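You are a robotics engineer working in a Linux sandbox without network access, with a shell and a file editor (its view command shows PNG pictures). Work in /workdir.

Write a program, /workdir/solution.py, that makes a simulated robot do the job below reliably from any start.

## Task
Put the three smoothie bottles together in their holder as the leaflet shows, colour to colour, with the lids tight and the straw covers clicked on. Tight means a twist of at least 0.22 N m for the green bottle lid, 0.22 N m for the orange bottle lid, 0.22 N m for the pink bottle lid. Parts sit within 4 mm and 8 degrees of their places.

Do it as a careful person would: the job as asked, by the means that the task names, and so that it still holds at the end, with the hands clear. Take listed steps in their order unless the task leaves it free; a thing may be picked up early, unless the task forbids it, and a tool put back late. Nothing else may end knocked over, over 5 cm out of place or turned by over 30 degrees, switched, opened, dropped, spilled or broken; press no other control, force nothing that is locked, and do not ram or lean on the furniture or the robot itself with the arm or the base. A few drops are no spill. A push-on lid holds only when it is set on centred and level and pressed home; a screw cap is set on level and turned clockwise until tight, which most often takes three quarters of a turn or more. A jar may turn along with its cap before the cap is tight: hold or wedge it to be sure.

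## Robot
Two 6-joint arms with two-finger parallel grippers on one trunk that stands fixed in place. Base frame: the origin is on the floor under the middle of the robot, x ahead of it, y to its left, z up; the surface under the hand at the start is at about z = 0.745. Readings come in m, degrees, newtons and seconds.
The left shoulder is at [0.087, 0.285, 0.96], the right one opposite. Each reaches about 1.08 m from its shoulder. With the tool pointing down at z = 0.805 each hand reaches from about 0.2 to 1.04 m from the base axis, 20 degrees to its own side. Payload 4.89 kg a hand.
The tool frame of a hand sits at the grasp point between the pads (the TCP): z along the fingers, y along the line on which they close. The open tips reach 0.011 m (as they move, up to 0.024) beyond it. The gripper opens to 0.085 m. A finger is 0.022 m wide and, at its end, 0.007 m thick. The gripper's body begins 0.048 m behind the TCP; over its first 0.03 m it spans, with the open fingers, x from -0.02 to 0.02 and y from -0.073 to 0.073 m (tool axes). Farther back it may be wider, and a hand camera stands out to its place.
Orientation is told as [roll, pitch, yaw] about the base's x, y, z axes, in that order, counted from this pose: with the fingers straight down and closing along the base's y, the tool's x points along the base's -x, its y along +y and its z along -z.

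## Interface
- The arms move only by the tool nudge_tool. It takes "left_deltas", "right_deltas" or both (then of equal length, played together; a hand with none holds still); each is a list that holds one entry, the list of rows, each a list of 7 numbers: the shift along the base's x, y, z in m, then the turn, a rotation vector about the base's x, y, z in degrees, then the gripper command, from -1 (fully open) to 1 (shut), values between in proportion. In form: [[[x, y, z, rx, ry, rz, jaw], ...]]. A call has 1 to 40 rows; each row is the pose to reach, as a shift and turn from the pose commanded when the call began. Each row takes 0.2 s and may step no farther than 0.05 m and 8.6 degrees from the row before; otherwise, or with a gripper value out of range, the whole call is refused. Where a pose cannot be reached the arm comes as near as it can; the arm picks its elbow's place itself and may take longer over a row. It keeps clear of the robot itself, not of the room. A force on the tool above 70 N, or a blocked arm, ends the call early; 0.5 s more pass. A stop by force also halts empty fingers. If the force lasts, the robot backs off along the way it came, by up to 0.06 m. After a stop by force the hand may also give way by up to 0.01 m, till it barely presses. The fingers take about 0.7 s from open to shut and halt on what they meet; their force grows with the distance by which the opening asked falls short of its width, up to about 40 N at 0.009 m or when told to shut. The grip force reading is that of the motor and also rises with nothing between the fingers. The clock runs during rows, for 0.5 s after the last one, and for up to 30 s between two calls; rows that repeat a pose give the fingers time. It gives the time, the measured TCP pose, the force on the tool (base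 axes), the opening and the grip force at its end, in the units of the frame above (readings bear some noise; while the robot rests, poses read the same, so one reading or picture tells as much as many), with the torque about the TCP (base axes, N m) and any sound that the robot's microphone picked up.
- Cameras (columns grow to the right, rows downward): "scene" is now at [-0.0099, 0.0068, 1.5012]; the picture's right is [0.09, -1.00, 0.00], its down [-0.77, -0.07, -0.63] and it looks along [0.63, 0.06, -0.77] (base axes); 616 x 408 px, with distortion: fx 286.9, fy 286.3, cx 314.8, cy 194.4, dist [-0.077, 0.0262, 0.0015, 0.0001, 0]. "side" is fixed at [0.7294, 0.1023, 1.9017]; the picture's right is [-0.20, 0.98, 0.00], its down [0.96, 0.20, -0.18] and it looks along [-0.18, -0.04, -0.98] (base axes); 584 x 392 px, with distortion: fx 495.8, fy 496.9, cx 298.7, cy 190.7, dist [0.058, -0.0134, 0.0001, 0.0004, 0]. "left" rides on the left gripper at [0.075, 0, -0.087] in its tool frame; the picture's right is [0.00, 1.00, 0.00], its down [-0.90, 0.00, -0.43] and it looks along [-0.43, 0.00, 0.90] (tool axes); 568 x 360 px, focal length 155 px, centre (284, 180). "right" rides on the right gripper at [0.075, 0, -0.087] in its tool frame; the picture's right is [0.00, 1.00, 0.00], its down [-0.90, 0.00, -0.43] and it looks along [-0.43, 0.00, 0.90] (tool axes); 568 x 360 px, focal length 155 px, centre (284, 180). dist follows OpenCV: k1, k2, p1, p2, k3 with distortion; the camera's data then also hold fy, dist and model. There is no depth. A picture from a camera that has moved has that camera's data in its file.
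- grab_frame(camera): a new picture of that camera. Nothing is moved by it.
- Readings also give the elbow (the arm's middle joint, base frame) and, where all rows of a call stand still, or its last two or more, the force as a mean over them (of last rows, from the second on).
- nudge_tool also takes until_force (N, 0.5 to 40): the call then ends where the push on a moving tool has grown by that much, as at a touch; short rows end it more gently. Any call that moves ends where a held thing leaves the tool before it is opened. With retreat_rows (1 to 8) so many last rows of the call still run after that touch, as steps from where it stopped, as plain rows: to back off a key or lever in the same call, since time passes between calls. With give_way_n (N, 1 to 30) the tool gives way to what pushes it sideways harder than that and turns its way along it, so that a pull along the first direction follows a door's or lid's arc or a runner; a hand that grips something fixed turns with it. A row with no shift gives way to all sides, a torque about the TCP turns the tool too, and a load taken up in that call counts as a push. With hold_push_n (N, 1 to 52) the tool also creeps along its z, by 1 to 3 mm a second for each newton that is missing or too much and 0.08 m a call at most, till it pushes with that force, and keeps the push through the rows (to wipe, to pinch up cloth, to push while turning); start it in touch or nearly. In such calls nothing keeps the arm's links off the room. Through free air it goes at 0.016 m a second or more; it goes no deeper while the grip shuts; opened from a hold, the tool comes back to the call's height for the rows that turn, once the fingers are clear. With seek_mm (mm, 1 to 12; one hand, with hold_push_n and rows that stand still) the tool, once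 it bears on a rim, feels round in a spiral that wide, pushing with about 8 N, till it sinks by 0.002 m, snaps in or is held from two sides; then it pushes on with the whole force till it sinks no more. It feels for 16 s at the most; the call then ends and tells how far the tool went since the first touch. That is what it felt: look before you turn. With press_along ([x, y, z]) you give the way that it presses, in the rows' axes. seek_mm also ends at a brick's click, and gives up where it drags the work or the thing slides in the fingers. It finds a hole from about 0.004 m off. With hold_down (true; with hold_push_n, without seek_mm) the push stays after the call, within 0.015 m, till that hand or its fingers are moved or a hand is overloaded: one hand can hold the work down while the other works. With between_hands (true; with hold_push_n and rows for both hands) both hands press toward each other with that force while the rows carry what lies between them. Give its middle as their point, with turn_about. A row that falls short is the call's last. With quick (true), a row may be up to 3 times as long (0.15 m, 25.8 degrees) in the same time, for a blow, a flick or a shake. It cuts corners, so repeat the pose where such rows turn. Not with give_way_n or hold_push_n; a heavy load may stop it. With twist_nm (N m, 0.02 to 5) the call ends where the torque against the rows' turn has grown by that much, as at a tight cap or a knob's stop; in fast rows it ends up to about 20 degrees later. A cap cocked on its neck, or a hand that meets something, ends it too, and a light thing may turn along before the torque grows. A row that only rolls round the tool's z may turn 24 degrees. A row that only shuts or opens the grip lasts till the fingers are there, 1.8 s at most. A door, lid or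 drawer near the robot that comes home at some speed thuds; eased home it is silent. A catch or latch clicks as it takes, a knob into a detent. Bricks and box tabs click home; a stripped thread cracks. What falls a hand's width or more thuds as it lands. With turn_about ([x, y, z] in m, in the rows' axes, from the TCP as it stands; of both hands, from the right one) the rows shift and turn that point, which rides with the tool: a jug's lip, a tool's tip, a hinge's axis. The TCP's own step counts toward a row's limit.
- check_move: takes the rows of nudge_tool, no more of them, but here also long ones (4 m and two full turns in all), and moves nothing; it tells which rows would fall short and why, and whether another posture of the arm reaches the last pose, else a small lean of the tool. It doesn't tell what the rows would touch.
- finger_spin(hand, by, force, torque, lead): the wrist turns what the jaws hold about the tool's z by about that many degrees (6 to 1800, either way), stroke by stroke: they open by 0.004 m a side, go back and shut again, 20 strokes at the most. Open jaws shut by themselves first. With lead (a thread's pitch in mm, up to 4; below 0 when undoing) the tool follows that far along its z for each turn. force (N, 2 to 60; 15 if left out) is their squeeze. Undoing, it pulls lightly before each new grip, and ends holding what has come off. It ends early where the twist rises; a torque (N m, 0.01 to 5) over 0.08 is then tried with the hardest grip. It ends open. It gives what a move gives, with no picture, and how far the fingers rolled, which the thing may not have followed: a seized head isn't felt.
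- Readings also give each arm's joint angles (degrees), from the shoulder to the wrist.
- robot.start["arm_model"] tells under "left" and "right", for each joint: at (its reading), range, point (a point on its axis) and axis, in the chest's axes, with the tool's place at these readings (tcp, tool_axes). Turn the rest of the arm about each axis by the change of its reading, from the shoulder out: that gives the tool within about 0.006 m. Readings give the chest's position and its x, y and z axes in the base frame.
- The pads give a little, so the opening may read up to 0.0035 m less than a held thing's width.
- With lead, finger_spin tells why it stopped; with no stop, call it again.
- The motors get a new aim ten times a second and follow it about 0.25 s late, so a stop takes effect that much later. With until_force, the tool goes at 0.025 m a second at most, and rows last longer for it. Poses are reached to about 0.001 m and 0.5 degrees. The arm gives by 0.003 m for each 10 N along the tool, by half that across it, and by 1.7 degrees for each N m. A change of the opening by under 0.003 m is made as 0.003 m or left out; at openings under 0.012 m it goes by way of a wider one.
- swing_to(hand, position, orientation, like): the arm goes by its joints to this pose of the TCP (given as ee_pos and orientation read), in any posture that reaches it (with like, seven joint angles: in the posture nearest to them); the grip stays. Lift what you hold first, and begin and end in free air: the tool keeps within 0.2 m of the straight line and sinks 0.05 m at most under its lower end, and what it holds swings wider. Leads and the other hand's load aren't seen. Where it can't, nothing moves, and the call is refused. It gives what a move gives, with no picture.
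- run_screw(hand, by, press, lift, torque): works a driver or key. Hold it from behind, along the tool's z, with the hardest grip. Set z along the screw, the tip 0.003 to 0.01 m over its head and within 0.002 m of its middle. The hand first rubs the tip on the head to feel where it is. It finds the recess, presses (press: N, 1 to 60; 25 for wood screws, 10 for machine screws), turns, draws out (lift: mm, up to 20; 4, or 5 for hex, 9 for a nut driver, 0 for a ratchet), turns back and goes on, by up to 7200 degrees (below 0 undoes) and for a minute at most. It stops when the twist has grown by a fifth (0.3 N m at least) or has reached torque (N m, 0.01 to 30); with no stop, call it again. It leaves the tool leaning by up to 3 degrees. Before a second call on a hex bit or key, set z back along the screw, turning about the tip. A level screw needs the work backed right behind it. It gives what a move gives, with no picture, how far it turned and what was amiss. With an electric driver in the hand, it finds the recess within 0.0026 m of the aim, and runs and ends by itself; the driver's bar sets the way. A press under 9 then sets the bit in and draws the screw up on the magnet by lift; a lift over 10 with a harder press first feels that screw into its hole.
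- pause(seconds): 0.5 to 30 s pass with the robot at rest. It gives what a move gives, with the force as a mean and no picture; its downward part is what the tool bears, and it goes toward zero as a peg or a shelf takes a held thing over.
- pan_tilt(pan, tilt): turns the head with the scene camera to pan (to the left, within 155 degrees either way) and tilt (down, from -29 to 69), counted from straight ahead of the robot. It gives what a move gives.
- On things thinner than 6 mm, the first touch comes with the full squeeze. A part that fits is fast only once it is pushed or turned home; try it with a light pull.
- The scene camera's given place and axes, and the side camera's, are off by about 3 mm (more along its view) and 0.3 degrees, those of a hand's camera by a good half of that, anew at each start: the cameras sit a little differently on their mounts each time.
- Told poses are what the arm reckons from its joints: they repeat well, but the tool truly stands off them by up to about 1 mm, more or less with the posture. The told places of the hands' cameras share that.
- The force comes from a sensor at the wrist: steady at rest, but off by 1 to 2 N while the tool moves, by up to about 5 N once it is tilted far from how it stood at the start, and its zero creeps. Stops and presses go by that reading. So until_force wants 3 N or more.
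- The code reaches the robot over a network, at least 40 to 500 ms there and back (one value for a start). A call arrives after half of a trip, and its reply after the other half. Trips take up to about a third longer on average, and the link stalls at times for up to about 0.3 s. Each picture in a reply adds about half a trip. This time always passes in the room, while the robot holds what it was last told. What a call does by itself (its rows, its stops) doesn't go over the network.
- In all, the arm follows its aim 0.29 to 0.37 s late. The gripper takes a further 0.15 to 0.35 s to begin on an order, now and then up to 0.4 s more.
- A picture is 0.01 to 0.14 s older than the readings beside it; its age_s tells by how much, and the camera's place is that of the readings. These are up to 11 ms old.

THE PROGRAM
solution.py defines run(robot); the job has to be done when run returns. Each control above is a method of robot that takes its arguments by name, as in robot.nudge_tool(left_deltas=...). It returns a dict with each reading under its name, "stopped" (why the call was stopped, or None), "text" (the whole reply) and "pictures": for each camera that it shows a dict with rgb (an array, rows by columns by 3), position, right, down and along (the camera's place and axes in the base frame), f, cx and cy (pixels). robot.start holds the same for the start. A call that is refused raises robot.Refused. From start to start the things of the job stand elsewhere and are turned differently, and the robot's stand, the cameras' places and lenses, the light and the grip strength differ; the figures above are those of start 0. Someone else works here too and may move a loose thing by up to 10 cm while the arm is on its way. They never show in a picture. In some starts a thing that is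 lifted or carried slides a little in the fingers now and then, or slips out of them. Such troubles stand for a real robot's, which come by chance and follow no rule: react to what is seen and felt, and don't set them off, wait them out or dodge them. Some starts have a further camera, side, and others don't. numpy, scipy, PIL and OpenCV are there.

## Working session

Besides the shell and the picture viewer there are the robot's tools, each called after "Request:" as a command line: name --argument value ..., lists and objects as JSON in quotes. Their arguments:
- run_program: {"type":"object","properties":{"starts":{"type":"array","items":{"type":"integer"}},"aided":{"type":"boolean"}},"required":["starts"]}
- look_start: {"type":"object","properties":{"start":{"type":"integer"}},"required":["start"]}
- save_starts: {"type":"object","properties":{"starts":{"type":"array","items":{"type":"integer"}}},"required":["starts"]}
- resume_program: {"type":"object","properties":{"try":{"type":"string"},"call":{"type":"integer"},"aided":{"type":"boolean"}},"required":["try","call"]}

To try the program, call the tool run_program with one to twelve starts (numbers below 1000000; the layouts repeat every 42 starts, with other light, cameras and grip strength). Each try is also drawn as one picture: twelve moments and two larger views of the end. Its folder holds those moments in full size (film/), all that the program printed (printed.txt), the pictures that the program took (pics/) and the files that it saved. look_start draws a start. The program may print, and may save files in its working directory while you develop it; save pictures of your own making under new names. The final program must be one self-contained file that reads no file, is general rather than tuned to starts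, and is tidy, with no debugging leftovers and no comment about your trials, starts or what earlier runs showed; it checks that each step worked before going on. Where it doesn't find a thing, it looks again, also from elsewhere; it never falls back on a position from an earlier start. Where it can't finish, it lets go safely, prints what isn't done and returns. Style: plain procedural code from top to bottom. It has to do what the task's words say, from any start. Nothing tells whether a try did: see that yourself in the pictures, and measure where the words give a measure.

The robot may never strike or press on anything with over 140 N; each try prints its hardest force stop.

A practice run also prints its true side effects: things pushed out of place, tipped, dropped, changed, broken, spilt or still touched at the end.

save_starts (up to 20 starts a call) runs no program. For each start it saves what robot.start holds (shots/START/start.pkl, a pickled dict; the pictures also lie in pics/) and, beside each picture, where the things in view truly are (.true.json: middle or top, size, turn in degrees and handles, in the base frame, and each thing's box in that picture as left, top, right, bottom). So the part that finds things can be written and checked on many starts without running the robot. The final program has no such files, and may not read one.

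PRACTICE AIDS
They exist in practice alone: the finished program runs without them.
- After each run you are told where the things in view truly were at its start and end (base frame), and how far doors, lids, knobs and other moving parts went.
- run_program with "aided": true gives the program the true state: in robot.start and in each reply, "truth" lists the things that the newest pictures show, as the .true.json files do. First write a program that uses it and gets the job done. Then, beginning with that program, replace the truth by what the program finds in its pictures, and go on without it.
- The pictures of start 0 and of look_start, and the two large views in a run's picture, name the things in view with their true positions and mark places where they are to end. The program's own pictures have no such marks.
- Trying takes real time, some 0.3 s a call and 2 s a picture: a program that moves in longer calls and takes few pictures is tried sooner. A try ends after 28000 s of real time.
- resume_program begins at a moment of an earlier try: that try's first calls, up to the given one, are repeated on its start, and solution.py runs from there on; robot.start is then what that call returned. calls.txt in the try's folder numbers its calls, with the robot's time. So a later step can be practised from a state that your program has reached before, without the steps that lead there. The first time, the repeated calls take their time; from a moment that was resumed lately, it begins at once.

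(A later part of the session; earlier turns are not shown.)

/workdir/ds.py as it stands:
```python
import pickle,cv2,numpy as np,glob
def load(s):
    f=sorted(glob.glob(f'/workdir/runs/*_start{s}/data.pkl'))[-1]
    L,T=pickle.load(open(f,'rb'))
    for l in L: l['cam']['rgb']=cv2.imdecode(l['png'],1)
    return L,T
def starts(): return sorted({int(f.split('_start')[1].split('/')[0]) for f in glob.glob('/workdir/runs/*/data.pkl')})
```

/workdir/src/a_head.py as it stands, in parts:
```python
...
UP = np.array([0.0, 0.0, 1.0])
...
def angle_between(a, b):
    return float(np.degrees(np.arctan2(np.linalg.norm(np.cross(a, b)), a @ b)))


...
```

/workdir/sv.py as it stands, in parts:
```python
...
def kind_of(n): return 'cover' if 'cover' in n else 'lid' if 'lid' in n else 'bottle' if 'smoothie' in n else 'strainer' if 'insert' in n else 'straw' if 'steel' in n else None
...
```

```bash
cd /workdir && cat src/d_look.py src/dev_log.py
```

```text
# ---------------------------------------------------------------- looking round

# The share of its outlines that a thing has to show, to count as seen.
SHOWING = {"bottle": 0.22, "strainer": 0.33, "lid": 0.50, "straw": 0.25, "cover": 0.45,
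           "holder": 0.20, "pocket": 0.30, "neck": 0.35, "flange": 0.45, "straw end": 0.30}
# The face that a seated part shows from above.
FACE = {"bottle": "neck", "strainer": "flange", "lid": "lid", "straw": "straw end", "cover": "cover"}


def take_view(hand):
    picture = state.robot.grab_frame(camera=hand)["pictures"][hand]
    return make_view(hand, picture, tool_pose(hand), reading(hand, "opening"))


def plainness(fit):
    """Above 1 if a fit counts as seen. Less is asked of it after each setback."""
    return fit.share / (SHOWING[fit.kind] * state.strictness)


def loose(kind=None, colour=None):
    """The known parts that are not yet fitted."""
    return [t for t in state.things if t.kind in HEIGHT and not t.home and kind in (None, t.kind)
            and (colour is None or t.colour in (None, colour))]


def fitted(kind, colour):
    return any(t.kind == kind and t.home == colour for t in state.things)


def seated(kind, colour):
    """A part, or one of its faces, as it sits when it is home."""
    place = state.holder.p + state.holder.R @ POCKETS[colour]
    return thing(kind, at_height(place, TABLE_Z + SEAT[kind]), state.holder.R, colour if kind in PAINTED else None)


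def top_face(colour):
    return next((FACE[kind] for kind in ("lid", "strainer", "bottle") if fitted(kind, colour)), "pocket")


def forget(t):
    state.things = [other for other in state.things if other is not t]


def overlaps(t, others):
    points = 0.7 * surface_points(t) @ t.R.T + t.p
    return any(distance_to(other, points).min() < -0.003 for other in others if other.kind != "board")


def believed(fit):
    """A fitted pose, put straight and on the table where it nearly is so."""
    if tilt(fit) < (3 if fit.kind == "straw" else 8):
        fit = moved(fit, fit.p, frame(UP, fit.R[:, 1]))
    resting = rested(fit)
    return resting if -0.006 < resting.p[2] - fit.p[2] < 0.008 else fit


def look_from_above(hand, p, yaw):
    """A view from high up, in a list that is empty if the arm can't get there."""
    pose = at_height(p, TABLE_Z + 0.355), tool_down(yaw)
    if not way_to(hand, *pose):
        return []
    travel(hand, *pose)
    return [take_view(hand)]


def overview(yaw, shift):
    """Views of the whole table from both hands."""
    views = []
    for hand in HANDS:
        park(other_hand(hand))
        for x, y in ((0, 0.40), (0.17, 0.40), (0.17, 0.12), (0, 0.12)):
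            p = state.board.p + (x - 0.045, SIDE[hand] * (y + shift), 0)
            views += look_from_above(hand, np.minimum(p, (0.75, 1, 1)), yaw)
    return views


def find_holder():
    """Find the holder, and with it the table and the board that it stands on."""
    park("right")
    guess = thing("holder", (0.55, 0, TABLE_Z + SEAT["holder"]), colour=("pocket",) * 3)
    views = []
    for x, y in ((0.62, 0.10), (0.48, 0.0), (0.70, 0.25), (0.55, -0.15)):
        views += look_from_above("left", (x, y), 0)
        holder = find_flat(guess, views, (0.25, 0.3, 0), 12, 0.02)
        if plainness(holder) > 2:
            break
    else:
        raise Setback("the holder is not to be seen")
    x, y = holder.p[:2]
    state.holder = holder
    state.board = thing("board", (x + 0.045, y, TABLE_Z + 0.006))
    state.table = (x - 0.17, y - 0.78), (x + 0.50, y + 0.78)
    state.things += [holder, state.board, thing("wall", (x, y - 0.88, 1)),
                     thing("wall", (x + 0.70, y, 1), turn(UP, 90))]


def find_furniture(views):
    """Find the leaflet and the stand with its straws, both behind the holder."""
    behind = at_height(state.holder.p, TABLE_Z)
    state.leaflet = find_flat(thing("leaflet", behind + (0.35, 0, 0.1325)), views, (0.08, 0.2, 0), 10, 0.02)
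    stand = thing("stand", behind + (0.145, 0, 0.0345))
    stand = find_flat(stand, best_views(stand.p, views, 4), (0.04, 0.04, 0), 2, 0.004)
    state.things += [state.leaflet, stand]
    state.things += [thing("straw", stand.p + stand.R @ place) for place in STRAW_PLACES]


def missing():
    """The parts whose places are not known, each as kind and colour."""
    wanted = [(kind, colour if kind in PAINTED else None) for kind in HEIGHT for colour in COLOURS]
    for t in state.things + list(state.load.values()):
        if t and (t.kind, t.colour) in wanted:
            wanted.remove((t.kind, t.colour))
    return wanted


def find_parts(views, wanted, doubted=()):
    """Add the wanted parts that the views show, the plainest first, but none at a doubted place."""
    fits = [believed(fit) for kind, colour in dict.fromkeys(wanted) if kind != "straw" for fit in candidates(kind, colour, views)]
    for fit in sorted(fits, key=plainness, reverse=True):
        if ((fit.kind, fit.colour) in wanted and plainness(fit) > 0.95 and not overlaps(fit, state.things)
                and not any(t.kind == fit.kind and np.linalg.norm(t.p - fit.p) < 0.02 for t in doubted)):
            note("found", fit.kind, fit.colour, fit.p.round(3), round(tilt(fit)), round(fit.share, 2))
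            state.things.append(fit)
            wanted.remove((fit.kind, fit.colour))


def keep_track(views, parts):
    """Correct the poses of parts that these views show, and find those that have been moved."""
    gone = []
    for t in parts:
        near = [view for view in best_views(t.p, views, 4) if in_sight(t, t.p, view.p)]
        if t.kind != "straw" and len(near) >= 3:
            fit = believed(refine(t, near, 0.004, 6, 8))
            if plainness(fit) > 0.95:
                t.p, t.R = fit.p, fit.R
            elif plainness(fit) < 0.5:
                note("gone", t.kind, t.colour, t.p.round(3), round(fit.share, 2))
                forget(t)
                gone.append((t.kind, t.colour))
    find_parts(views, gone)


def follow_holder(views, widely):
    """Find the holder anew and take all that is fitted along with it. Tells whether it was seen."""
    holder = state.holder
    holder.colour = tuple(map(top_face, COLOURS))
    fit = refine(holder, views, (0.004, 0.004, 0), (0, 0, 2))
    if widely and plainness(fit) < 1.5:
        fit = max(fit, find_flat(holder, views, (0.12, 0.12, 0), 40, 0.02), key=plainness)
    note("holder", ((fit.p - holder.p) * 1000).round(1), round(heading(fit.R[:, 0]), 1), round(fit.share, 2))
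    if plainness(fit) < 1:
        return False
    holder.p, holder.R = fit.p, fit.R
    for t in state.things:
        if t.home:
            t.p, t.R = seated(t.kind, t.home).p, holder.R
    return True


def in_sight(t, point, camera):
    ray = chain(point, camera, 30, 0)[3:, :3]
    return all(distance_to(other, ray).min() > 0.002 for other in state.things
               if other is not t and other.kind != "straw")


def view_pose(hand, t, point, azimuth):
    """The nearest free pose from which the camera sees a point from about this side."""
    lowest = TABLE_Z + (0.17 if loose("bottle") else 0)
    for slope in (0.55, 0.25):
        for height in (0.16, 0.20, 0.24, 0.29, 0.35):
            for side in azimuth + np.array([0, -20, 20]):
                camera, R = point + height * (UP + slope * level(side)), tool_down(side + 180)
                p = camera - R @ CAMERA
                if p[2] > lowest and clearance(hand, single(p, R), FULL_OPEN) >= 0.02 and in_sight(t, point, camera):
                    return p, R
    return None


def views_round(hand, t):
    """Close views of a part from all round, or none if the hand can't see it from two sides."""
    point = t.p + t.R[:, 2] * (0.07 if t.kind == "straw" and tilt(t) < 45 else 0)
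    first = heading(t.R[:, 2]) if tilt(t) > 45 else 45
    poses = [pose for pose in (view_pose(hand, t, point, first + a) for a in (0, 90, 180, 270)) if pose]
    poses.sort(key=lambda pose: wrist_roll(hand, *pose), reverse=bool(wrist_roll(hand, *state.aim[hand]) > 0))
    views = []
    for pose in poses if len(poses) >= 2 else ():
        if way_to(hand, *pose):
            travel(hand, *pose)
            views.append(take_view(hand))
    return views if len(views) >= 2 else []


def study(hand, t):
    """Measure a loose part from all round, and its neighbours with it. Tells whether this hand could."""
    views = views_round(hand, t)
    if not views:
        return False
    if t.kind == "straw":
        fit = believed(refine(t, views, (0.004, 0.004, 0.002), 1.5))
    else:
        fit = believed(find_near(t.kind, t.colour, t.p + MARK[t.kind] * t.R[:, 2], views, 0.006, [t]))
    note("studied", t.kind, t.colour, hand, len(views), fit.p.round(4), round(tilt(fit)), round(fit.share, 2))
    others = [other for other in loose() if other is not t and np.linalg.norm(other.p - t.p) < 0.25]
    if plainness(fit) < 0.9:
        forget(t)
        state.doubted.append(t)
        keep_track(views, others)
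        find_parts(views, [(t.kind, t.colour)], [t])
        raise Setback(f"the {t.kind} is not where it was")
    t.p, t.R = fit.p, fit.R
    keep_track(views, others)
    return True


def overhead_pose(hand, point, R):
    """The lowest free pose with the camera straight over a point."""
    load = state.load[hand]
    for height in np.arange(0.13, 0.38, 0.01):
        p = point + height * UP - R @ CAMERA
        if clearance(hand, single(p, R), load.width if load else FULL_OPEN, load) >= 0.03:
            return p, R
    raise Setback(f"the {hand} hand can't look from above")


def calibrate(hand):
    """Find where the hand's camera truly sits, from two opposite views of the holder's middle pocket."""
    park(other_hand(hand))
    seen = []
    for yaw in (-90, 90):
        travel(hand, *overhead_pose(hand, state.holder.p + 0.12 * UP, tool_down(yaw)))
        view = take_view(hand)
        if not follow_holder([view], True):
            raise Setback("the holder is not to be seen")
        seen.append(refine(seated("pocket", COLOURS[1]), [view], (0.002, 0.002, 0), (0, 0, 1)).p)
    shift = view.tool[1].T @ (seen[0] - seen[1]) / 2
    if np.linalg.norm(shift) > 0.007:
        raise Setback("the holder did not keep still")
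    state.camera_shift[hand] += shift
    note('calibrated', hand, (shift * 1000).round(1), np.mean(seen, 0).round(4))
import pickle, time, traceback
_LOG=[]; _out=[]; _calls=[0]
def note(*a):
    _out.append('%4d %6.1f '%(_calls[0],state.reply['t'])+' '.join(map(str,a)))
class _Robot:
    def __init__(s,r): s.r=r; s.start=r.start; s.Refused=r.Refused
    def __getattr__(s,n):
        def call(**k):
            _calls[0]+=1
            r=getattr(s.r,n)(**k)
            extra=[l for l in r['text'].split('\n') if not l.startswith(('left_','right_','t:','chest','head','left joints','right joints')) and 'changed by as much' not in l] if n!='grab_frame' else []
            if extra: note('  text',extra)
            if n=='grab_frame':
                h=k['camera']; c=r['pictures'][h]
                if h in HANDS: _LOG.append(dict(call=_calls[0],tag=[f.name for f in traceback.extract_stack()[-6:-1]],hand=h,pose=tool_pose(h),opening=reading(h,'opening'),truth=r.get('truth'),load=state.load[h],shift=state.camera_shift[h].copy(),cam={k:v for k,v in c.items() if k!='rgb'},png=cv2.imencode('.png',c['rgb'])[1]))
            return r
        return call
_run=run
def run(robot):
    try: _run(_Robot(robot))
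    except Exception: _out.append(traceback.format_exc())
    finally:
        open('log.txt','w').write('\n'.join(_out)+'\n')
        pickle.dump((_LOG,state.things),open('views.pkl','wb'))
        print('fitted',sum(bool(t.home) for t in state.things),'setbacks',sum('SETBACK' in l for l in _out),'CRASH' if 'Traceback' in _out[-1] else '','cpu %d'%time.process_time())
```

```bash
cd /workdir && cat src/c_sight.py; cat lg.py t7.py sv.py
```

```text
# ---------------------------------------------------------------- seeing

SHADES = ("green", "orange", "pink", "pale", "blue", "dark", "light")
STANCES = {"bottle": (0, 90), "strainer": (0, 79, 180), "lid": (0, 90, 145), "cover": (0, 90, 180)}
MARK = {"bottle": 0.011, "strainer": 0.004, "lid": -0.005, "straw": 0.0, "cover": 0.0}  # middle of the coloured part
COMPASS = np.array([level(a)[:2] for a in np.arange(16) * 22.5 + 5], np.float32)


def ring(half, z, corner=None, x=0, y=0):
    points = cross_section(half, half if corner is None else corner, 20) + (x, y)
    return np.column_stack([points, np.full(20, z)])


def corners(xs, ys, zs):
    return np.array([(x, y, z) for x in xs for y in ys for z in zs], float)


def outlines_of(kind, colour):
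    """What a thing looks like: convex shapes (mm), each with its shade, weight and the way it faces.

    For the holder, colour tells instead which face shows at each of its pockets.
    """
    flat = np.zeros(3)
    if kind == "bottle":
        band = corners((26.5,), (-25, 25), (-6, 28))
        return [*[(band @ turn(UP, a).T, colour, 1, level(a)) for a in (0, 90, 180, 270)],
                (np.vstack([ring(27, -61, 8), ring(27, 32, 8)]), "pale", 0.7, flat),
                (np.vstack([ring(22, 44), ring(21, 62)]), "pale", 0.7, flat),
                (ring(18, 62), "dark", 0.7, UP)]
    if kind == "strainer":
        flange, basket = np.vstack([ring(21.2, 7), ring(21.2, 15)]), np.vstack([ring(17, -15), ring(17, 7)])
        return [(flange, "pale", 0.7, flat), (flange, "light", 0.5, flat), (basket, "pale", 0.5, flat),
                (basket, "light", 0.3, flat), (ring(14.2, 15), "dark", 1.5, UP), (ring(5.3, -15), "dark", 1.5, -UP)]
    if kind == "lid":
        return [(np.vstack([ring(26, -18), ring(26, 6.5)]), colour, 1, flat),
                (np.vstack([ring(9, 6.5), ring(9, 18)]), colour, 0.3, flat),
                (ring(5.5, 18), "dark", 2, UP), (ring(22, -18), "dark", 0.5, -UP)]
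    if kind == "cover":
        return [(np.vstack([ring(13.5, -22), ring(13.2, 20)]), colour, 1, flat),
                (ring(12, -22), "dark", 1, -UP)]
    if kind == "straw":
        return [(np.vstack([ring(4, -84), ring(4, 84)]), "dark", 1, flat), (ring(3.5, 84), "dark", 3, UP)]
    if kind == "stand":
        return [(points + 1000 * place, *rest) for place in STRAW_PLACES for points, *rest in outlines_of("straw", None)]
    if kind == "straw end":
        return [(np.vstack([ring(4, -10), ring(4, 12)]), "dark", 1, flat)]
    if kind == "neck":
        return [(ring(22.4, 0), "light", 1, UP), (ring(17.7, 0), "dark", 1, UP)]
    if kind == "flange":
        return [(ring(21.4, 0), "light", 1, UP), (ring(14.2, 0), "dark", 1, UP)]
    if kind == "pocket":
        return [(corners((-28.3, 28.3), (-28.3, 28.3), (0,)), "dark", 0.6, UP)]
    if kind == "holder":
        shapes = [(corners((-38.5, 38.5), (-124, 124), (-25, 25)), "blue", 0.3, flat)]
        for (name, place), face in zip(POCKETS.items(), colour):
            shapes.append((corners((-38, -29.5), (-24.5, 24.5), (25,)) + 1000 * place, name, 1, UP))
            middle = 1000 * at_height(place, SEAT[face] - SEAT["holder"])
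            shapes += [(points + middle, *rest) for points, *rest in outlines_of(face, name)]
        return shapes
    return [(np.vstack([corners((-96,), (-210, 210), (-132,)), corners((0,), (-210, 210), (132,))]), "pale", 1, flat)]


@lru_cache(maxsize=None)
def looks(kind, colour):
    """The outlines of a thing as arrays."""
    points, shades, weights, facings = zip(*outlines_of(kind, colour))
    return Record(points=np.array([np.resize(p, (40, 3)) / 1000 for p in points], np.float32),
                  layers=np.array([SHADES.index(shade) for shade in shades]),
                  weights=np.array(weights), facings=np.array(facings))


def project(view, points):
    local = (points - view.p) @ view.R
    return view.centre + view.f * local[..., :2] / np.maximum(local[..., 2:], 0.01)


def sample(view, layer, pixels):
    """The shades at these pixels; not a number where nothing can be seen."""
    rows, columns = view.size
    x = np.clip(pixels[..., 0], 0, columns - 1).astype(np.float32)
    y = (np.clip(pixels[..., 1], 0, rows - 1) + layer * rows).astype(np.float32)
    flat = x.shape[0], -1
    return cv2.remap(view.shades, x.reshape(flat), y.reshape(flat), cv2.INTER_LINEAR).reshape(x.shape)


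def covered(view, shapes):
    """The pixels that convex shapes cover, each given by its corners."""
    mask = np.zeros(view.size, np.uint8)
    for shape in shapes:
        points = chain(shape[:, None], shape[None], 9, 0)[..., :3].reshape(-1, 3)
        points = points[(points - view.p) @ view.R[:, 2] > 0.01]
        if len(points):
            cv2.fillConvexPoly(mask, cv2.convexHull(np.round(project(view, points)).astype(np.int32)), 1)
    return mask > 0


def finger_mask(view, opening):
    """Where the gripper hides the room."""
    h, tip = opening / 2, tip_reach(opening)
    pad = corners((-0.012, 0.012), (h - 0.001, h + 0.009), (tip + 0.001, tip - 0.04))
    links = np.vstack([corners((-0.012, 0.016), (h + 0.002, h + 0.022), (tip - 0.042,)),
                       corners((0.018,), (0.008, 0.066), (-0.075, -0.10))])
    palm = corners((-0.004, 0.012), (0, 0.03), (-0.048, -0.10))
    return covered(view, [view.tool[0] + (shape * (1, side, 1)) @ view.tool[1].T
                          for shape in (pad, links, palm) for side in (-1, 1)])


def silhouette(view, t):
    return covered(view, looks(t.kind, t.colour).points @ t.R.T + t.p)


def wood_tint(view, tint, hidden):
    """The tint that bare wood would have at each pixel."""
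    rows, columns = np.indices(view.size)
    rays = np.dstack([columns - view.centre[0], rows - view.centre[1], np.full(view.size, view.f)]) @ view.R.T
    spots = view.p[:2] + rays[..., :2] * (view.p[2] - TABLE_Z) / np.maximum(-rays[..., 2:], 1e-3)
    table = ((spots > state.table[0]) & (spots < state.table[1])).all(-1) & ~hidden
    for t in state.things:
        if t.kind == "leaflet":
            table &= ~silhouette(view, t)
    warmth = tint.sum(-1)
    wood = table & (np.abs(tint[..., 0] - tint[..., 1] + 0.07) < 0.25)
    if wood.sum() > 4000:
        state.wood[view.hand] = np.median(tint[wood & (warmth > np.percentile(warmth[wood], 80) - 0.3)], axis=0)
    usual = state.wood[view.hand]
    wood &= np.abs(warmth - usual.sum()) < 0.3
    sums = cv2.blur(cv2.blur(np.dstack([tint * wood[..., None], wood]).astype(np.float32), (61, 61)), (41, 41))
    return (sums[..., :2] + 0.03 * usual) / (sums[..., 2:] + 0.03)


def make_view(hand, picture, tool, opening):
    """A picture as layers that tell how much each pixel is of each shade, judged against the wood."""
    view = Record(hand=hand, tool=tool, p=picture["position"] + tool[1] @ state.camera_shift[hand],
                  R=np.column_stack([picture["right"], picture["down"], picture["along"]]), f=picture["f"],
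                  centre=np.array([picture["cx"], picture["cy"]]) - 0.5, size=picture["rgb"].shape[:2])
    hidden = finger_mask(view, opening)
    hidden[[0, -1]] = hidden[:, [0, -1]] = True
    rgb = cv2.GaussianBlur(picture["rgb"].astype(np.float32), (0, 0), 0.6)
    tint = -np.diff(np.log(rgb + 8), axis=-1)
    u, v = np.moveaxis(tint - wood_tint(view, tint, hidden | (rgb[..., 0] < 60)), -1, 0)
    glare = 0.15 * np.clip((rgb[..., 0] - 200) / 55, 0, 1)
    plain = np.clip((0.55 - np.abs(u - v)) / 0.25, 0, 1)
    lit = np.clip((rgb.max(-1) - 25) / 30, 0, 1)
    layers = [(v - u - 0.25) / 0.55 * np.clip(-u / 0.25, 0, 1),
              (u + v + glare - 0.13) / 0.3 * np.clip((u + glare + 0.05) / 0.15, 0, 1) * np.clip(v / 0.1 + 1, 0, 1),
              (u - v - 0.2) / 0.45 * np.clip(u / 0.15 + 1, 0, 1),
              (-u - v - 0.07) / 0.35 * plain * lit,
              (-u - v - 0.2) / 0.6 * plain]
    light = np.log(rgb.mean(-1) + 8) / 0.6
    layers = np.array([*np.clip(layers, 0, 1), -light, light], np.float32)
    layers[:, hidden] = np.nan
    view.shades = layers.reshape(-1, view.size[1])
    return view


def match(t, p, R, views, reach):
    """For each of many poses of a thing, how long its outlines show in the views, and how long they are."""
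    model = looks(t.kind, t.colour)
    points = (model.points.reshape(-1, 3) @ R.swapaxes(1, 2) + p[:, None]).reshape(len(p), -1, 40, 3)
    facings = model.facings @ R.swapaxes(1, 2)
    along = np.array([1 / 6, 1 / 2, 5 / 6], np.float32)[:, None]
    depth = np.array([0.6, 1.0, 1.4], np.float32)[:, None]
    shown = length = 0
    for view in views:
        pixels = project(view, points).astype(np.float32)
        hull = np.take_along_axis(pixels, (COMPASS @ pixels.swapaxes(2, 3)).argmax(-1)[..., None], 2)
        sides = np.roll(hull, -1, 2) - hull
        lengths = np.hypot(sides[..., 0], sides[..., 1])
        out = max(1.2, reach * view.f / np.linalg.norm(t.p - view.p)) * sides[..., ::-1] * (1, -1)
        out = (out / (lengths[..., None] + 1e-6))[..., None, :] * depth
        on_edge = hull[..., None, :] + sides[..., None, :] * along
        layers = model.layers[:, None, None]
        step = np.clip(sample(view, layers, on_edge - out) - sample(view, layers, on_edge + out), -1, 1)
        toward = (facings * unit(view.p - points[:, :, :20].mean(2))).sum(-1)
        weights = model.weights * np.where(model.facings.any(1), np.clip(toward / 0.25, 0, 1), 1)
        weights = (weights[..., None] * lengths)[..., None] / 3
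        shown = shown + np.nansum(step * weights, axis=(1, 2, 3))
        length = length + (np.isfinite(step) * weights).sum((1, 2, 3))
    return shown, length


def refine(t, views, shift, swing, rounds=12, axes=np.eye(3)):
    """Fit the pose of a thing to the views by a narrowing random search.

    shift and swing give the first spread along and about the three axes.
    """
    random = np.random.default_rng(0)
    p, R = t.p, t.R
    for scale in np.geomspace(1, 0.0005 / np.max(shift), rounds):
        steps = random.normal(size=(2, 32, 3)) * scale
        steps = np.concatenate([steps, -steps], 1)
        shifts, turns = (steps[0] * shift) @ axes.T, (steps[1] * swing) @ axes.T
        turned = Rotation.from_rotvec(turns, degrees=True).as_matrix() @ R
        shown, length = match(t, p + shifts, turned, views, scale * np.max(shift))
        best = np.argsort(0.15 * length - shown)[:8]
        p, R = p + shifts[best].mean(0), turn(turns[best].mean(0), 1) @ R
    return judged(moved(t, p, R), views)


def judged(t, views):
    """The thing with its merit, for comparing fits to the same views, and the share of it that shows."""
    shown, length = match(t, *single(t.p, t.R), views, 0.002)
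    t.merit, t.share = shown[0] - 0.15 * length[0], shown[0] / max(length[0], 30)
    return t


def floor_z(points):
    """The height of the table or the board under these points."""
    on_board = distance_to(state.board, points * (1, 1, 0) + (0, 0, state.board.p[2])) < 0
    return np.where(on_board, TABLE_Z + 0.012, TABLE_Z)


def rested(t):
    """The thing, lowered or raised till it rests on the table or the board."""
    points = surface_points(t) @ t.R.T + t.p
    return moved(t, t.p + UP * (floor_z(points) - points[:, 2]).max(), t.R)


def find_near(kind, colour, spot, views, spread, guesses=()):
    """The best fit of a part near a spot, in any of the ways that it may stand or lie, or as guessed."""
    random = np.random.default_rng(0)
    fits = [refine(t, views, 0.003, 5, 7) for t in guesses]
    for lean in STANCES[kind]:
        t = thing(kind, spot, turn((0, 1, 0), lean), colour)
        R = Rotation.from_rotvec(np.outer(np.linspace(0, 360, 160), UP), degrees=True).as_matrix() @ t.R
        p = rested(t).p + (random.normal(size=(160, 3)) * spread - R[:, :, 2] * MARK[kind]) * (1, 1, 0)
        shown, length = match(t, p, R, views, 0.008)
        for i in np.argsort(0.15 * length - shown)[:2]:
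            fits.append(refine(moved(t, p[i], R[i]), views, (0.006, 0.006, 0.003), (0, 0, 12), 7))
    fits.sort(key=lambda t: -t.merit)
    best = fits[0]
    flipped = moved(best, best.p + 2 * MARK[kind] * best.R[:, 2], best.R * (1, -1, -1))
    return max((refine(t, views, 0.003, 7) for t in (*fits[:3], flipped)), key=lambda t: t.merit)


def find_flat(t, views, spread, swing, reach):
    """The best fit of a large thing that stands level, somewhere round its given pose."""
    random = np.random.default_rng(0)
    p = t.p + random.uniform(-1, 1, (600, 3)) * spread
    R = Rotation.from_rotvec(np.outer(random.uniform(-swing, swing, 600), UP), degrees=True).as_matrix() @ t.R
    shown, length = match(t, p, R, views, reach)
    fits = [refine(moved(t, p[i], R[i]), views, (0.7 * reach, 0.7 * reach, 0), (0, 0, 4))
            for i in np.argsort(0.15 * length - shown)[:4]]
    return max(fits, key=lambda fit: fit.merit)


def likely_spots(shade, views, z, count):
    """The places at one height where most views agree on a shade."""
    xs, ys = (np.arange(low, high, 0.005) for low, high in zip(*state.table))
    points = np.stack(np.meshgrid(xs, ys, [z], indexing="ij"), -1)[:, :, 0]
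    seen = np.array([sample(view, SHADES.index(shade), project(view, points)) for view in views])
    votes = np.nansum(seen, 0) / np.maximum(np.isfinite(seen).sum(0), 1.5)
    votes[distance_to(state.holder, points * (1, 1, 0) + UP * state.holder.p[2]) < 0] = 0
    local = (points - state.leaflet.p) @ state.leaflet.R
    votes[(local[..., 0] > -0.1) & (np.abs(local[..., 1]) < 0.21 + np.maximum(local[..., 0] - 0.05, 0))] = 0
    votes = ndimage.gaussian_filter(votes ** 2, 2.5) - ndimage.gaussian_filter(votes ** 2, 9)
    peaks = (votes == ndimage.maximum_filter(votes, 9)) & (votes > 0.02)
    return points[peaks][np.argsort(-votes[peaks])[:count]]


def best_views(point, views, count):
    """The nearest views that show a point."""
    showing = [view for view in views if np.isfinite(sample(view, 0, project(view, point[None, None]))).all()]
    return sorted(showing, key=lambda view: np.linalg.norm(view.p - point))[:count]


def candidates(kind, colour, views):
    """Fits of a part wherever the views hint at it, the best first."""
    spots = [*likely_spots(colour or "pale", views, TABLE_Z + 0.022, 4 if colour else 10)]
    if kind == "bottle":
        spots += [*likely_spots(colour, views, TABLE_Z + 0.08, 3)]
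    fits = []
    for spot in spots:
        near = best_views(spot, views, 5)
        if len(near) >= 2:
            fits.append(find_near(kind, colour, spot, near, 0.008))
    return sorted(fits, key=lambda t: -t.share)
# lg.py run from-pattern n [skip-pattern]
import sys,re
L=open(f'/workdir/runs/{sys.argv[1]}/log.txt').read().split('\n')
i=next((k for k,l in enumerate(L) if re.search(sys.argv[2],l)),len(L))
out=[l[:170] for l in L[i:] if not re.search(sys.argv[4] if len(sys.argv)>4 else r' holder \[|in hand|before grasp|gripped| text ',l) or 'heard' in l]
print('\n'.join(out[:int(sys.argv[3])]))
# t7.py run call0 call1 : montage of views with truth
from sv import *
import sys
from mont import mont
L,things=run_views(sys.argv[1]); a,b=map(int,sys.argv[2:4]); key=sys.argv[4] if len(sys.argv)>4 else None
ims=[]
for l in L:
    if a<=l['call']<=b:
        v=rv(l); im=v.rgb[:,:,::-1].copy()
        if l['load'] is not None:
            t=l['load']; p,R=l['pose']; im=draw(v,[moved(t,p+R@t.p,R@t.R)])
        cv2.putText(im,f"{l['call']} {l['tag'][-2]}",(5,15),0,.5,(255,255,255),1); ims.append(im)
        if key and l['truth']:
            p,R=l['pose']
            print(l['call'],l['tag'][-2],[(np.round(t['centre'],3).tolist(),t['tilt'],(R.T@(t['centre']-p)*1000).round(0).tolist() if l['load'] is not None else '') for t in l['truth'] if key in t['name']])
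mont(ims,'v/a.png',3,.85)
# offline access to the solution's functions
import os; os.environ['OMP_NUM_THREADS']='1'; os.environ['OPENBLAS_NUM_THREADS']='1'
from ds import *
import time
for n in ('a_head','b_arm','c_sight'): exec(compile(open(f'/workdir/src/{n}.py').read(),n,'exec'))
cv2.setNumThreads(1)
def fresh(T=None):
    state.camera_shift={h:np.zeros(3) for h in HANDS}; state.table=(.4,-.6),(.9,.6); state.looks={}; state.wood={h:np.array([.35,.45]) for h in HANDS}; state.things=[]
    if T:
        H=np.mean([t['centre'] for t in T if 'steel' in t['name']],0)-[.145,0,0]; state.table=(H[0]-.15,H[1]-.8),(H[0]+.55,H[1]+.8); state.board=thing('board',at_height(H,.751)+[.045,0,0]); state.things=[thing('leaflet',t['centre'],turn(UP,t['yaw']+90)) for t in T if 'leaflet' in t['name']]; return at_height(H,.782)
def mv(l):
    v=make_view(l['hand'],l['cam'],l['pose'],l['opening']); v.rgb=l['cam']['rgb']; return v
def kind_of(n): return 'cover' if 'cover' in n else 'lid' if 'lid' in n else 'bottle' if 'smoothie' in n else 'strainer' if 'insert' in n else 'straw' if 'steel' in n else None
def draw(v,things,im=None,s=1):
    im=cv2.resize(v.rgb[:,:,::-1],None,fx=s,fy=s,interpolation=cv2.INTER_CUBIC) if im is None else im
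    for t in things:
        m=looks(t.kind,t.colour)
        for pts,f in zip(m.points,m.facings):
            P=pts@t.R.T+t.p
            if f.any() and (t.R@f)@(v.p-P.mean(0))<0: continue
            q=((project(v,P)+.5)*s-.5)*16
            cv2.polylines(im,[cv2.convexHull(q.astype(np.int32))],True,(255,255,0),1,cv2.LINE_AA,4)
    return im
def crop(v,things,p,r=.05,size=200):
    c=project(v,p); k=size/(2*r*v.f/np.linalg.norm(p-v.p)); im=draw(v,things,s=k)
    return cv2.getRectSubPix(im,(size,size),tuple(map(float,(c+.5)*k)))
def run_views(d):
    L,things=pickle.load(open(f'/workdir/runs/{d}/views.pkl','rb'))
    fresh(); 
    for t in things:
        if t.kind=='board': state.board=t; state.table=t.p[:2]+(-.215,-.78),t.p[:2]+(.455,.78)
        if t.kind=='leaflet': state.leaflet=t; state.things=[t]
        if t.kind=='holder': state.holder=t
    return L,things
def rv(l):
    l['cam']['rgb']=cv2.imdecode(l['png'],1); state.camera_shift[l['hand']]=l['shift']; return mv(l)
```

```bash
cd /workdir && for s in 0 3 8 18 20 31 34 2; do echo "== $s"; awk '/cover/ && /lowered/ {exit} {print}' runs/012_start$s/log.txt | grep -E "SETBACK|LOST|gone|hemmed|Trace|at seat" | cut -c1-170; done
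```

```text
== 0
 421  946.6 at seat straw [ 2.1 -1.8 -1.8] 0.0 0.23
 421  946.6 SETBACK advance straw green the straw does not sit in its place | None
 519 1138.1 SETBACK advance cover green the cover has slid in the fingers | None
 519 1138.1 SETBACK advance cover green there is no place to set the cover down | None
 519 1138.1 SETBACK advance cover green there is no place to set the cover down | None
 519 1138.1 SETBACK advance cover orange there is no place to set the cover down | None
 519 1138.1 SETBACK advance cover orange there is no place to set the cover down | None
 519 1138.1 SETBACK advance cover orange there is no place to set the cover down | None
 519 1138.1 SETBACK advance cover pink there is no place to set the cover down | None
 519 1138.1 SETBACK advance cover pink there is no place to set the cover down | None
 519 1138.1 SETBACK advance cover pink there is no place to set the cover down | None
 519 1138.1 SETBACK advance cover green there is no place to set the cover down | None
 519 1138.1 SETBACK advance cover green there is no place to set the cover down | None
 519 1138.1 SETBACK advance cover green there is no place to set the cover down | None
 519 1138.1 SETBACK advance cover orange there is no place to set the cover down | None
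 519 1138.1 SETBACK advance cover orange there is no place to set the cover down | None
 519 1138.1 SETBACK advance cover orange there is no place to set the cover down | None
 519 1138.1 SETBACK advance cover pink there is no place to set the cover down | None
 519 1138.1 SETBACK advance cover pink there is no place to set the cover down | None
 519 1138.1 SETBACK advance cover pink there is no place to set the cover down | None
 519 1138.1 SETBACK advance cover green there is no place to set the cover down | None
 519 1138.1 SETBACK advance cover green there is no place to set the cover down | None
 519 1138.1 SETBACK advance cover green there is no place to set the cover down | None
 519 1138.1 SETBACK advance cover orange there is no place to set the cover down | None
 519 1138.1 SETBACK advance cover orange there is no place to set the cover down | None
 519 1138.1 SETBACK advance cover orange there is no place to set the cover down | None
 519 1138.1 SETBACK advance cover pink there is no place to set the cover down | None
 519 1138.1 SETBACK advance cover pink there is no place to set the cover down | None
 519 1138.1 SETBACK advance cover pink there is no place to set the cover down | None
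 519 1138.1 SETBACK advance cover orange there is no place to set the cover down | None
 519 1138.1 SETBACK advance cover pink there is no place to set the cover down | None
 519 1138.1 SETBACK park left there is no place to set the cover down | None
 519 1138.1 SETBACK park right there is no place to set the cover down | None
== 3
 255  545.3 SETBACK advance strainer pink the strainer has slid in the fingers | None
 407  888.6 SETBACK advance lid pink the right arm was stopped on its way | stopped in row 25 (right hand): the held thing left the tool; the commanded pose is now the me
 407  888.6 LOST lid [ 0.467 -0.114  0.945]
 566 1221.3 at seat straw [ 1.4 -0.3 -6.8] 0.0 0.61
 566 1221.3 SETBACK advance straw orange the straw does not sit in its place | None
 607 1299.9 at seat straw [ 0.4  0.3 -6.6] 0.0 0.73
 607 1299.9 SETBACK advance straw pink the straw does not sit in its place | None
 675 1444.5 SETBACK advance cover green the cover has slid in the fingers | None
== 8
== 18
 385  762.4 at seat straw [ 1.6 -0.7 -4.9] 0.0 0.46
 385  762.4 SETBACK advance straw green the straw does not sit in its place | None
 426  835.1 at seat straw [ 0.5  0.  -5.6] 0.0 0.62
 426  835.1 SETBACK advance straw orange the straw does not sit in its place | None
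 513  998.6 SETBACK advance cover green the cover has slid in the fingers | None
== 20
 521 1021.4 SETBACK advance cover green the cover has slid in the fingers | None
== 31
  29   82.5 hemmed in cover orange
  38  106.7 SETBACK next_step the cover is not where it was | None
  72  166.6 at seat bottle [0.1 0.5 1.9] 0.6 0.46
== 34
== 2
  93  203.4 SETBACK advance bottle pink the bottle has moved | None
 101  217.8 SETBACK advance bottle pink the bottle is not where it was | None
 163  333.0 hemmed in lid pink
 272  521.0 SETBACK advance strainer pink the strainer has slid in the fingers | None
 418  790.1 SETBACK advance lid pink the right arm was stopped on its way | stopped in row 9 (right hand): the held thing left the tool; the commanded pose is now the mea
 418  790.1 LOST lid [ 0.684 -0.247  0.945]
 551 1022.3 at seat straw [ 0.7 -0.9 -5.1] 0.0 0.56
 551 1022.3 SETBACK advance straw green the straw does not sit in its place | None
 592 1087.3 at seat straw [-0.2  0.9 -6.5] 0.0 0.7
 592 1087.3 SETBACK advance straw orange the straw does not sit in its place | None
 634 1154.1 at seat straw [ 0.4  0.8 -5.3] 0.0 0.73
 634 1154.1 SETBACK advance straw pink the straw does not sit in its place | None
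 682 1234.7 SETBACK advance cover green the cover has slid in the fingers | None
 683 1239.0 SETBACK advance cover green the right arm was stopped on its way | stopped in row 16 (right hand): the held thing left the tool; the commanded pose is now the
 683 1239.0 LOST cover [0.672 0.093 1.003]
 782 1414.8 SETBACK advance cover orange the cover has slid in the fingers | None
```

```bash
cd /workdir && python lg.py 012_start31 "aim cover" 40 "XXXX"; sed -n 480,492p runs/012_start31/calls.txt | cut -c1-400
```

```text
 479  902.5 aim cover [0.615  0.0034 0.8925] 0.73 [ 0.5 -0.4  0. ] -0.6
 481  904.1 in hand cover 0.0 4.3 0.56
 485  911.8 lowered cover (0, 0) True 0.6 [0.2, -0.4, -0.4]
 486  911.8   text ['heard: snap']
 486  914.5 press 25 False 0 0.9148 [-3.7, -0.2, 21.2] [0.07, 0.21, -0.02]
 489  918.6 SETBACK advance cover green the right arm fell short of a pose | None
 497  931.7 studied cover green right 4 [0.6148 0.0034 0.921 ] 0 0.4
 499  933.6 before grasp cover [-0.1  0.1  0. ] 0.46 lean 0 0.043
 502  940.7 gripped cover 0.0264 38.0 [0.9, -0.4, -0.7]
 503  943.4 press 25 False 0 0.9208 [-2.7, -2.9, 25.1] [-0.01, 0.39, -0.02]
 505  947.2 press 45 False 0 0.9018 [-4.4, -2.4, 45.5] [-0.25, 0.56, 0.0]
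 508  951.3 SETBACK advance cover green the right arm fell short of a pose | None
 517  964.8 studied cover green right 4 [ 0.5885 -0.0045  0.7812] 11 0.24
 517  964.8 SETBACK advance cover green the cover is not where it was | None
 536  998.9 holder [-0.2  1.2  0. ] 0.1 0.37
 544 1015.5 holder [ 0.8 -0.3  0. ] 0.3 0.32
 544 1015.5 at seat cover [ -4.8  -0.7 -11. ] 7.4 0.14
 544 1015.5 SETBACK advance cover orange a cover is not to be found | None
 563 1046.0 holder [-0.8 -1.7  0. ] 0.5 0.37
 571 1062.6 holder [0.9 1.7 0. ] 0.3 0.32
 571 1062.6 at seat cover [ -3.1   0.6 -17.1] 0.9 0.17
 571 1062.6 SETBACK advance cover orange a cover is not to be found | None
 589 1090.9 holder [-0.8 -0.2  0. ] 0.2 0.32
 589 1090.9 found cover orange [ 0.721 -0.073  0.783] 154 0.42
 597 1112.1 studied cover orange right 4 [ 0.7178 -0.0858  0.7713] 92 0.4
 599 1114.8 before grasp cover [-0.7  3.7  0. ] 0.44 lean 2 0.06
 602 1121.3 gripped cover 0.0444 37.6 [0.8, -0.4, -1.2]
 607 1132.9 set down 2.5
 618 1152.3 studied cover orange right 4 [ 0.7898 -0.2437  0.7713] 92 0.72
 620 1154.8 before grasp cover [ 0.9 -3.3  0. ] 0.94 lean 30 0.043
 623 1161.0 gripped cover 0.0269 37.9 [0.2, -1.8, -1.1]
 627 1170.0 set down -0.3
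 638 1188.4 studied cover pink right 4 [ 0.8414 -0.3552  0.7669] 92 0.73
 640 1194.9 before grasp cover [-0.9  2.3  0. ] 0.68 lean 33 0.043
 643 1200.6 gripped cover 0.0259 37.5 [1.1, 0.0, -1.4]
 647 1210.4 set down 0.5
 658 1229.4 studied cover pink right 4 [ 0.7779 -0.3559  0.779 ] 0 0.78
 660 1231.3 before grasp cover [-0.7  0.7  0. ] 0.85 lean 0 0.043
 663 1237.1 gripped cover 0.0259 38.0 [0.4, -1.1, -1.1]
 667 1243.3 in hand cover 0.1 4.7 0.98
480 904.1 s nudge_tool
481 904.2 s grab_frame
482 905.5 s nudge_tool
483 906.7 s nudge_tool
484 907.9 s nudge_tool
485 911.8 s nudge_tool
486 914.5 s nudge_tool
487 915.5 s nudge_tool
488 917.3 s nudge_tool
489 918.6 s nudge_tool
490 921.0 s nudge_tool
491 921.1 s grab_frame
492 924.6 s nudge_tool
```

```bash
cd /workdir && cat > t16.py <<'E'
# in-hand truth vs estimate for all held views in runs
from sv import *
import sys,re
for run in sys.argv[2:]:
    L,things=pickle.load(open(f'runs/{run}/views.pkl','rb'))
    log=open(f'runs/{run}/log.txt').read().split('\n')
    notes={int(l.split()[0]):l for l in log if ' in hand ' in l}
    for l in L:
        if l['load'] is not None and l['truth'] and l['load'].kind in sys.argv[1]:
            p,R=l['pose']; t=l['load']; c=p+R@t.p
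            T=[x for x in l['truth'] if kind_of(x['name'])==t.kind]
            if not T: continue
            x=min(T,key=lambda x:np.linalg.norm(x['centre']-c))
            d=R.T@(x['centre']-c)*1000
            print(run[4:],l['call'],t.kind,l['tag'][-2],'true-est',d.round(1),'tilt',x['tilt'],round(angle_between(R@t.R[:,2],UP),1),notes.get(l['call'],'')[12:])
E
python t16.py cover 012_start0 012_start3 012_start18 012_start20 012_start2 012_start31 | head -90
```

```text
start0 494 cover take true-est [ 0.  -0.6 -1.5] tilt 90 90.6 
start0 514 cover take true-est [-0.5  0.8  0. ] tilt 0 0.0 
start0 517 cover aim true-est [-0.   1.  -0.4] tilt 0 0.4 in hand cover 1.6 2.3 0.86
start0 519 cover lower_in true-est [-1.   1.  -0.1] tilt 0 0.1 in hand cover 2.3 6.6 0.55
start3 630 cover take true-est [-0.2  0.2  0.9] tilt 90 91.8 
start3 650 cover take true-est [-0.8  0.3  0.7] tilt 90 91.6 
start3 670 cover take true-est [ 0.7 -0.2 -0. ] tilt 0 0.1 
start3 673 cover aim true-est [ 0.2  0.4 -0.3] tilt 0 0.1 in hand cover 0.1 0.2 0.96
start3 675 cover lower_in true-est [ 0.2 -0.2 -0.2] tilt 0 0.1 in hand cover 0.4 7.2 0.6
start3 695 cover take true-est [ 0.6  0.5 -0. ] tilt 0 0.1 
start3 698 cover aim true-est [ 0.4  0.1 -0.3] tilt 0 0.2 in hand cover 0.9 0.8 0.79
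start3 700 cover lower_in true-est [ 0.4 -0.3 -0.5] tilt 0 0.4 in hand cover 0.3 1.8 0.59
start3 730 cover take true-est [-0.9  0.1 -5.3] tilt 0 0.0 
start3 756 cover take true-est [-1.7 -0.  -0.6] tilt 90 90.6 
start3 776 cover take true-est [-0.7 -0.3  0. ] tilt 0 0.2 
start3 779 cover aim true-est [-1.  -0.8 -0.5] tilt 0 0.4 in hand cover 0.9 6.0 0.99
start3 781 cover lower_in true-est [-0.7 -0.7 -0.3] tilt 0 0.1 in hand cover 0.2 6.4 0.56
start3 844 cover take true-est [-1.9 -0.2  0. ] tilt 91 88.6 
start3 865 cover take true-est [-0.9  0.5  0.9] tilt 90 92.1 
start3 886 cover take true-est [ 0.5 -0.2  0. ] tilt 0 0.0 
start3 889 cover aim true-est [-0.2 -0.3 -0.4] tilt 0 0.1 in hand cover 0.9 2.6 0.74
start3 891 cover look_from_above true-est [0.3 0.1 0. ] tilt 0 0.2 
start3 893 cover look_from_above true-est [-0.2 -0.2 -0.3] tilt 0 0.3 
start3 895 cover aim true-est [-0.2 -0.1 -0. ] tilt 0 0.0 in hand cover 0.9 2.5 0.6
start3 897 cover lower_in true-est [-0.5  0.5  0.1] tilt 0 0.1 in hand cover 1.0 4.1 0.32
start18 487 cover take true-est [ 0.7 -0.3  2.4] tilt 90 84.8 
start18 508 cover take true-est [-1.4  0.   0. ] tilt 0 0.0 
start18 511 cover aim true-est [-1.9 -0.2 -0.3] tilt 0 0.2 in hand cover 0.2 2.9 0.91
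start18 513 cover lower_in true-est [-1.5 -0.5 -0.8] tilt 0 0.2 in hand cover 0.7 6.7 0.6
start18 533 cover take true-est [ 0.3 -0.4  0. ] tilt 0 0.1 
start18 536 cover aim true-est [ 0.2 -0.4 -0.4] tilt 0 0.3 in hand cover 0.4 1.1 0.84
start18 538 cover lower_in true-est [-0.3  0.1  0.2] tilt 0 0.1 in hand cover 0.0 0.9 0.6
start18 579 cover take true-est [-0.6  0.3  0.5] tilt 90 89.8 
start18 599 cover take true-est [ 0.5 -0.4  1.1] tilt 90 92.0 
start18 619 cover take true-est [-0.2  0.5  0. ] tilt 0 0.1 
start18 622 cover aim true-est [-0.4  0.1 -0.1] tilt 0 0.1 in hand cover 0.5 2.8 0.93
start18 624 cover lower_in true-est [-1.  -0.   0.3] tilt 0 0.1 in hand cover 0.2 1.5 0.62
start18 683 cover take true-est [-1.   0.2 -0.6] tilt 90 91.4 
start18 703 cover take true-est [-2.   0.1 -0. ] tilt 0 0.0 
start18 706 cover aim true-est [-0.8 -0.1 -0.1] tilt 0 0.1 in hand cover 0.9 7.2 0.99
start18 708 cover lower_in true-est [-1.4 -0.6 -0.4] tilt 0 0.1 in hand cover 1.5 7.8 0.51
start18 727 cover take true-est [-1.1 -0.5  0. ] tilt 0 0.2 
start18 730 cover aim true-est [-0.3  0.2 -0. ] tilt 0 0.4 in hand cover 0.1 0.2 0.73
start18 732 cover lower_in true-est [-1.1  0.   0.1] tilt 0 0.1 in hand cover 0.4 3.3 0.45
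start18 773 cover take true-est [-0.6 -0.4 -4.1] tilt 0 0.0 
start18 776 cover aim true-est [-0.4  0.3 -3.6] tilt 10 0.9 in hand cover 1.1 0.3 0.28
start18 778 cover look_from_above true-est [-0.6  0.7 -4.5] tilt 10 0.4 
start18 780 cover look_from_above true-est [-0.3  0.  -3.8] tilt 10 0.2 
start18 782 cover aim true-est [-0.6  0.2 -3.9] tilt 10 0.1 in hand cover 6.8 13.6 0.46
start18 803 cover take true-est [ 3.7 -0.4  0.2] tilt 119 76.3 
start18 823 cover take true-est [-1.7 -0.1  0.2] tilt 179 179.3 
start18 843 cover take true-est [-0.3 -0.1  0.2] tilt 179 178.9 
start18 863 cover take true-est [-1.   0.1 -0.1] tilt 180 179.0 
start18 883 cover take true-est [ 0.2 -0.  -0.6] tilt 179 178.4 
start18 903 cover take true-est [-1.4 -0.1 -0.3] tilt 180 178.9 
start18 923 cover take true-est [-0.6  0.1  0.3] tilt 180 178.7 
start18 943 cover take true-est [ 1.  -0.3  0.1] tilt 178 178.3 
start18 963 cover take true-est [-1.4  0.2  0.2] tilt 180 179.3 
start18 983 cover take true-est [ 0.3 -0.1  0.2] tilt 180 179.5 
start20 496 cover take true-est [-0.9  0.8 -0.5] tilt 90 91.9 
start20 516 cover take true-est [-0.5 -0.   0. ] tilt 0 0.2 
start20 519 cover aim true-est [ 0.1  0.1 -0.6] tilt 0 0.1 in hand cover 0.3 1.9 0.93
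start20 521 cover lower_in true-est [ 0.5 -0.1 -0.2] tilt 0 0.1 in hand cover 1.7 10.6 0.58
start20 541 cover take true-est [ 0.7 -0.4  0. ] tilt 0 0.0 
start20 544 cover aim true-est [0.6 0.1 0. ] tilt 0 0.2 in hand cover 0.1 0.5 0.92
start20 546 cover lower_in true-est [ 0.6 -0.1  0. ] tilt 0 0.2 in hand cover 0.5 5.4 0.65
start20 588 cover take true-est [0.4 0.1 0.5] tilt 90 90.0 
start20 608 cover take true-est [-1.2  0.   0.5] tilt 90 92.1 
start20 628 cover take true-est [0.3 0.2 0. ] tilt 0 0.1 
start20 631 cover aim true-est [ 0.5 -0.4  0. ] tilt 0 0.3 in hand cover 0.4 1.0 0.92
start20 633 cover lower_in true-est [ 0.6 -0.5  0.3] tilt 0 0.2 in hand cover 0.4 1.1 0.6
start20 705 cover take true-est [-0.2  0.4  1.1] tilt 90 88.5 
start20 726 cover take true-est [-0.2  0.   0. ] tilt 0 0.0 
start20 729 cover aim true-est [ 0.2  0.1 -0.3] tilt 0 0.1 in hand cover 0.2 0.5 0.92
start20 731 cover lower_in true-est [-0.2 -0.2 -0.4] tilt 0 0.2 in hand cover 0.9 15.6 0.53
start20 750 cover take true-est [-0.  -0.4  0. ] tilt 0 0.0 
start20 753 cover aim true-est [0.2 0.4 0.1] tilt 0 0.0 in hand cover 0.0 0.5 0.89
start20 755 cover lower_in true-est [ 0.5 -0.   0.1] tilt 0 0.2 in hand cover 0.0 1.0 0.48
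start20 778 cover take true-est [ 5.5 -0.5 -3.4] tilt 0 157.7 
start2 656 cover take true-est [ 1.8 -0.2  0.7] tilt 90 92.7 
start2 677 cover take true-est [ 0.8 -0.1  0. ] tilt 0 0.0 
start2 680 cover aim true-est [ 0.2 -0.  -0.2] tilt 0 0.1 in hand cover 0.5 3.7 0.95
start2 682 cover lower_in true-est [ 0.1 -0.2 -0.1] tilt 0 0.1 in hand cover 0.2 9.6 0.66
start2 716 cover take true-est [-0.1 -0.3  0.8] tilt 90 90.7 
start2 736 cover take true-est [-1.   0.5  1.2] tilt 90 90.8 
start2 757 cover take true-est [-0.2 -0.  -0.6] tilt 90 89.4 
start2 777 cover take true-est [-0.9 -0.1 -0. ] tilt 0 0.2 
start2 780 cover aim true-est [-0.8  0.2 -0.3] tilt 0 0.3 in hand cover 0.1 2.7 0.97
start2 782 cover lower_in true-est [-0.3  0.1 -0.4] tilt 0 0.1 in hand cover 0.3 7.5 0.62
start2 801 cover take true-est [-1.2 -0.   0. ] tilt 0 0.1 Exception ignored on flushing sys.stdout:
BrokenPipeError: [Errno 32] Broken pipe
```

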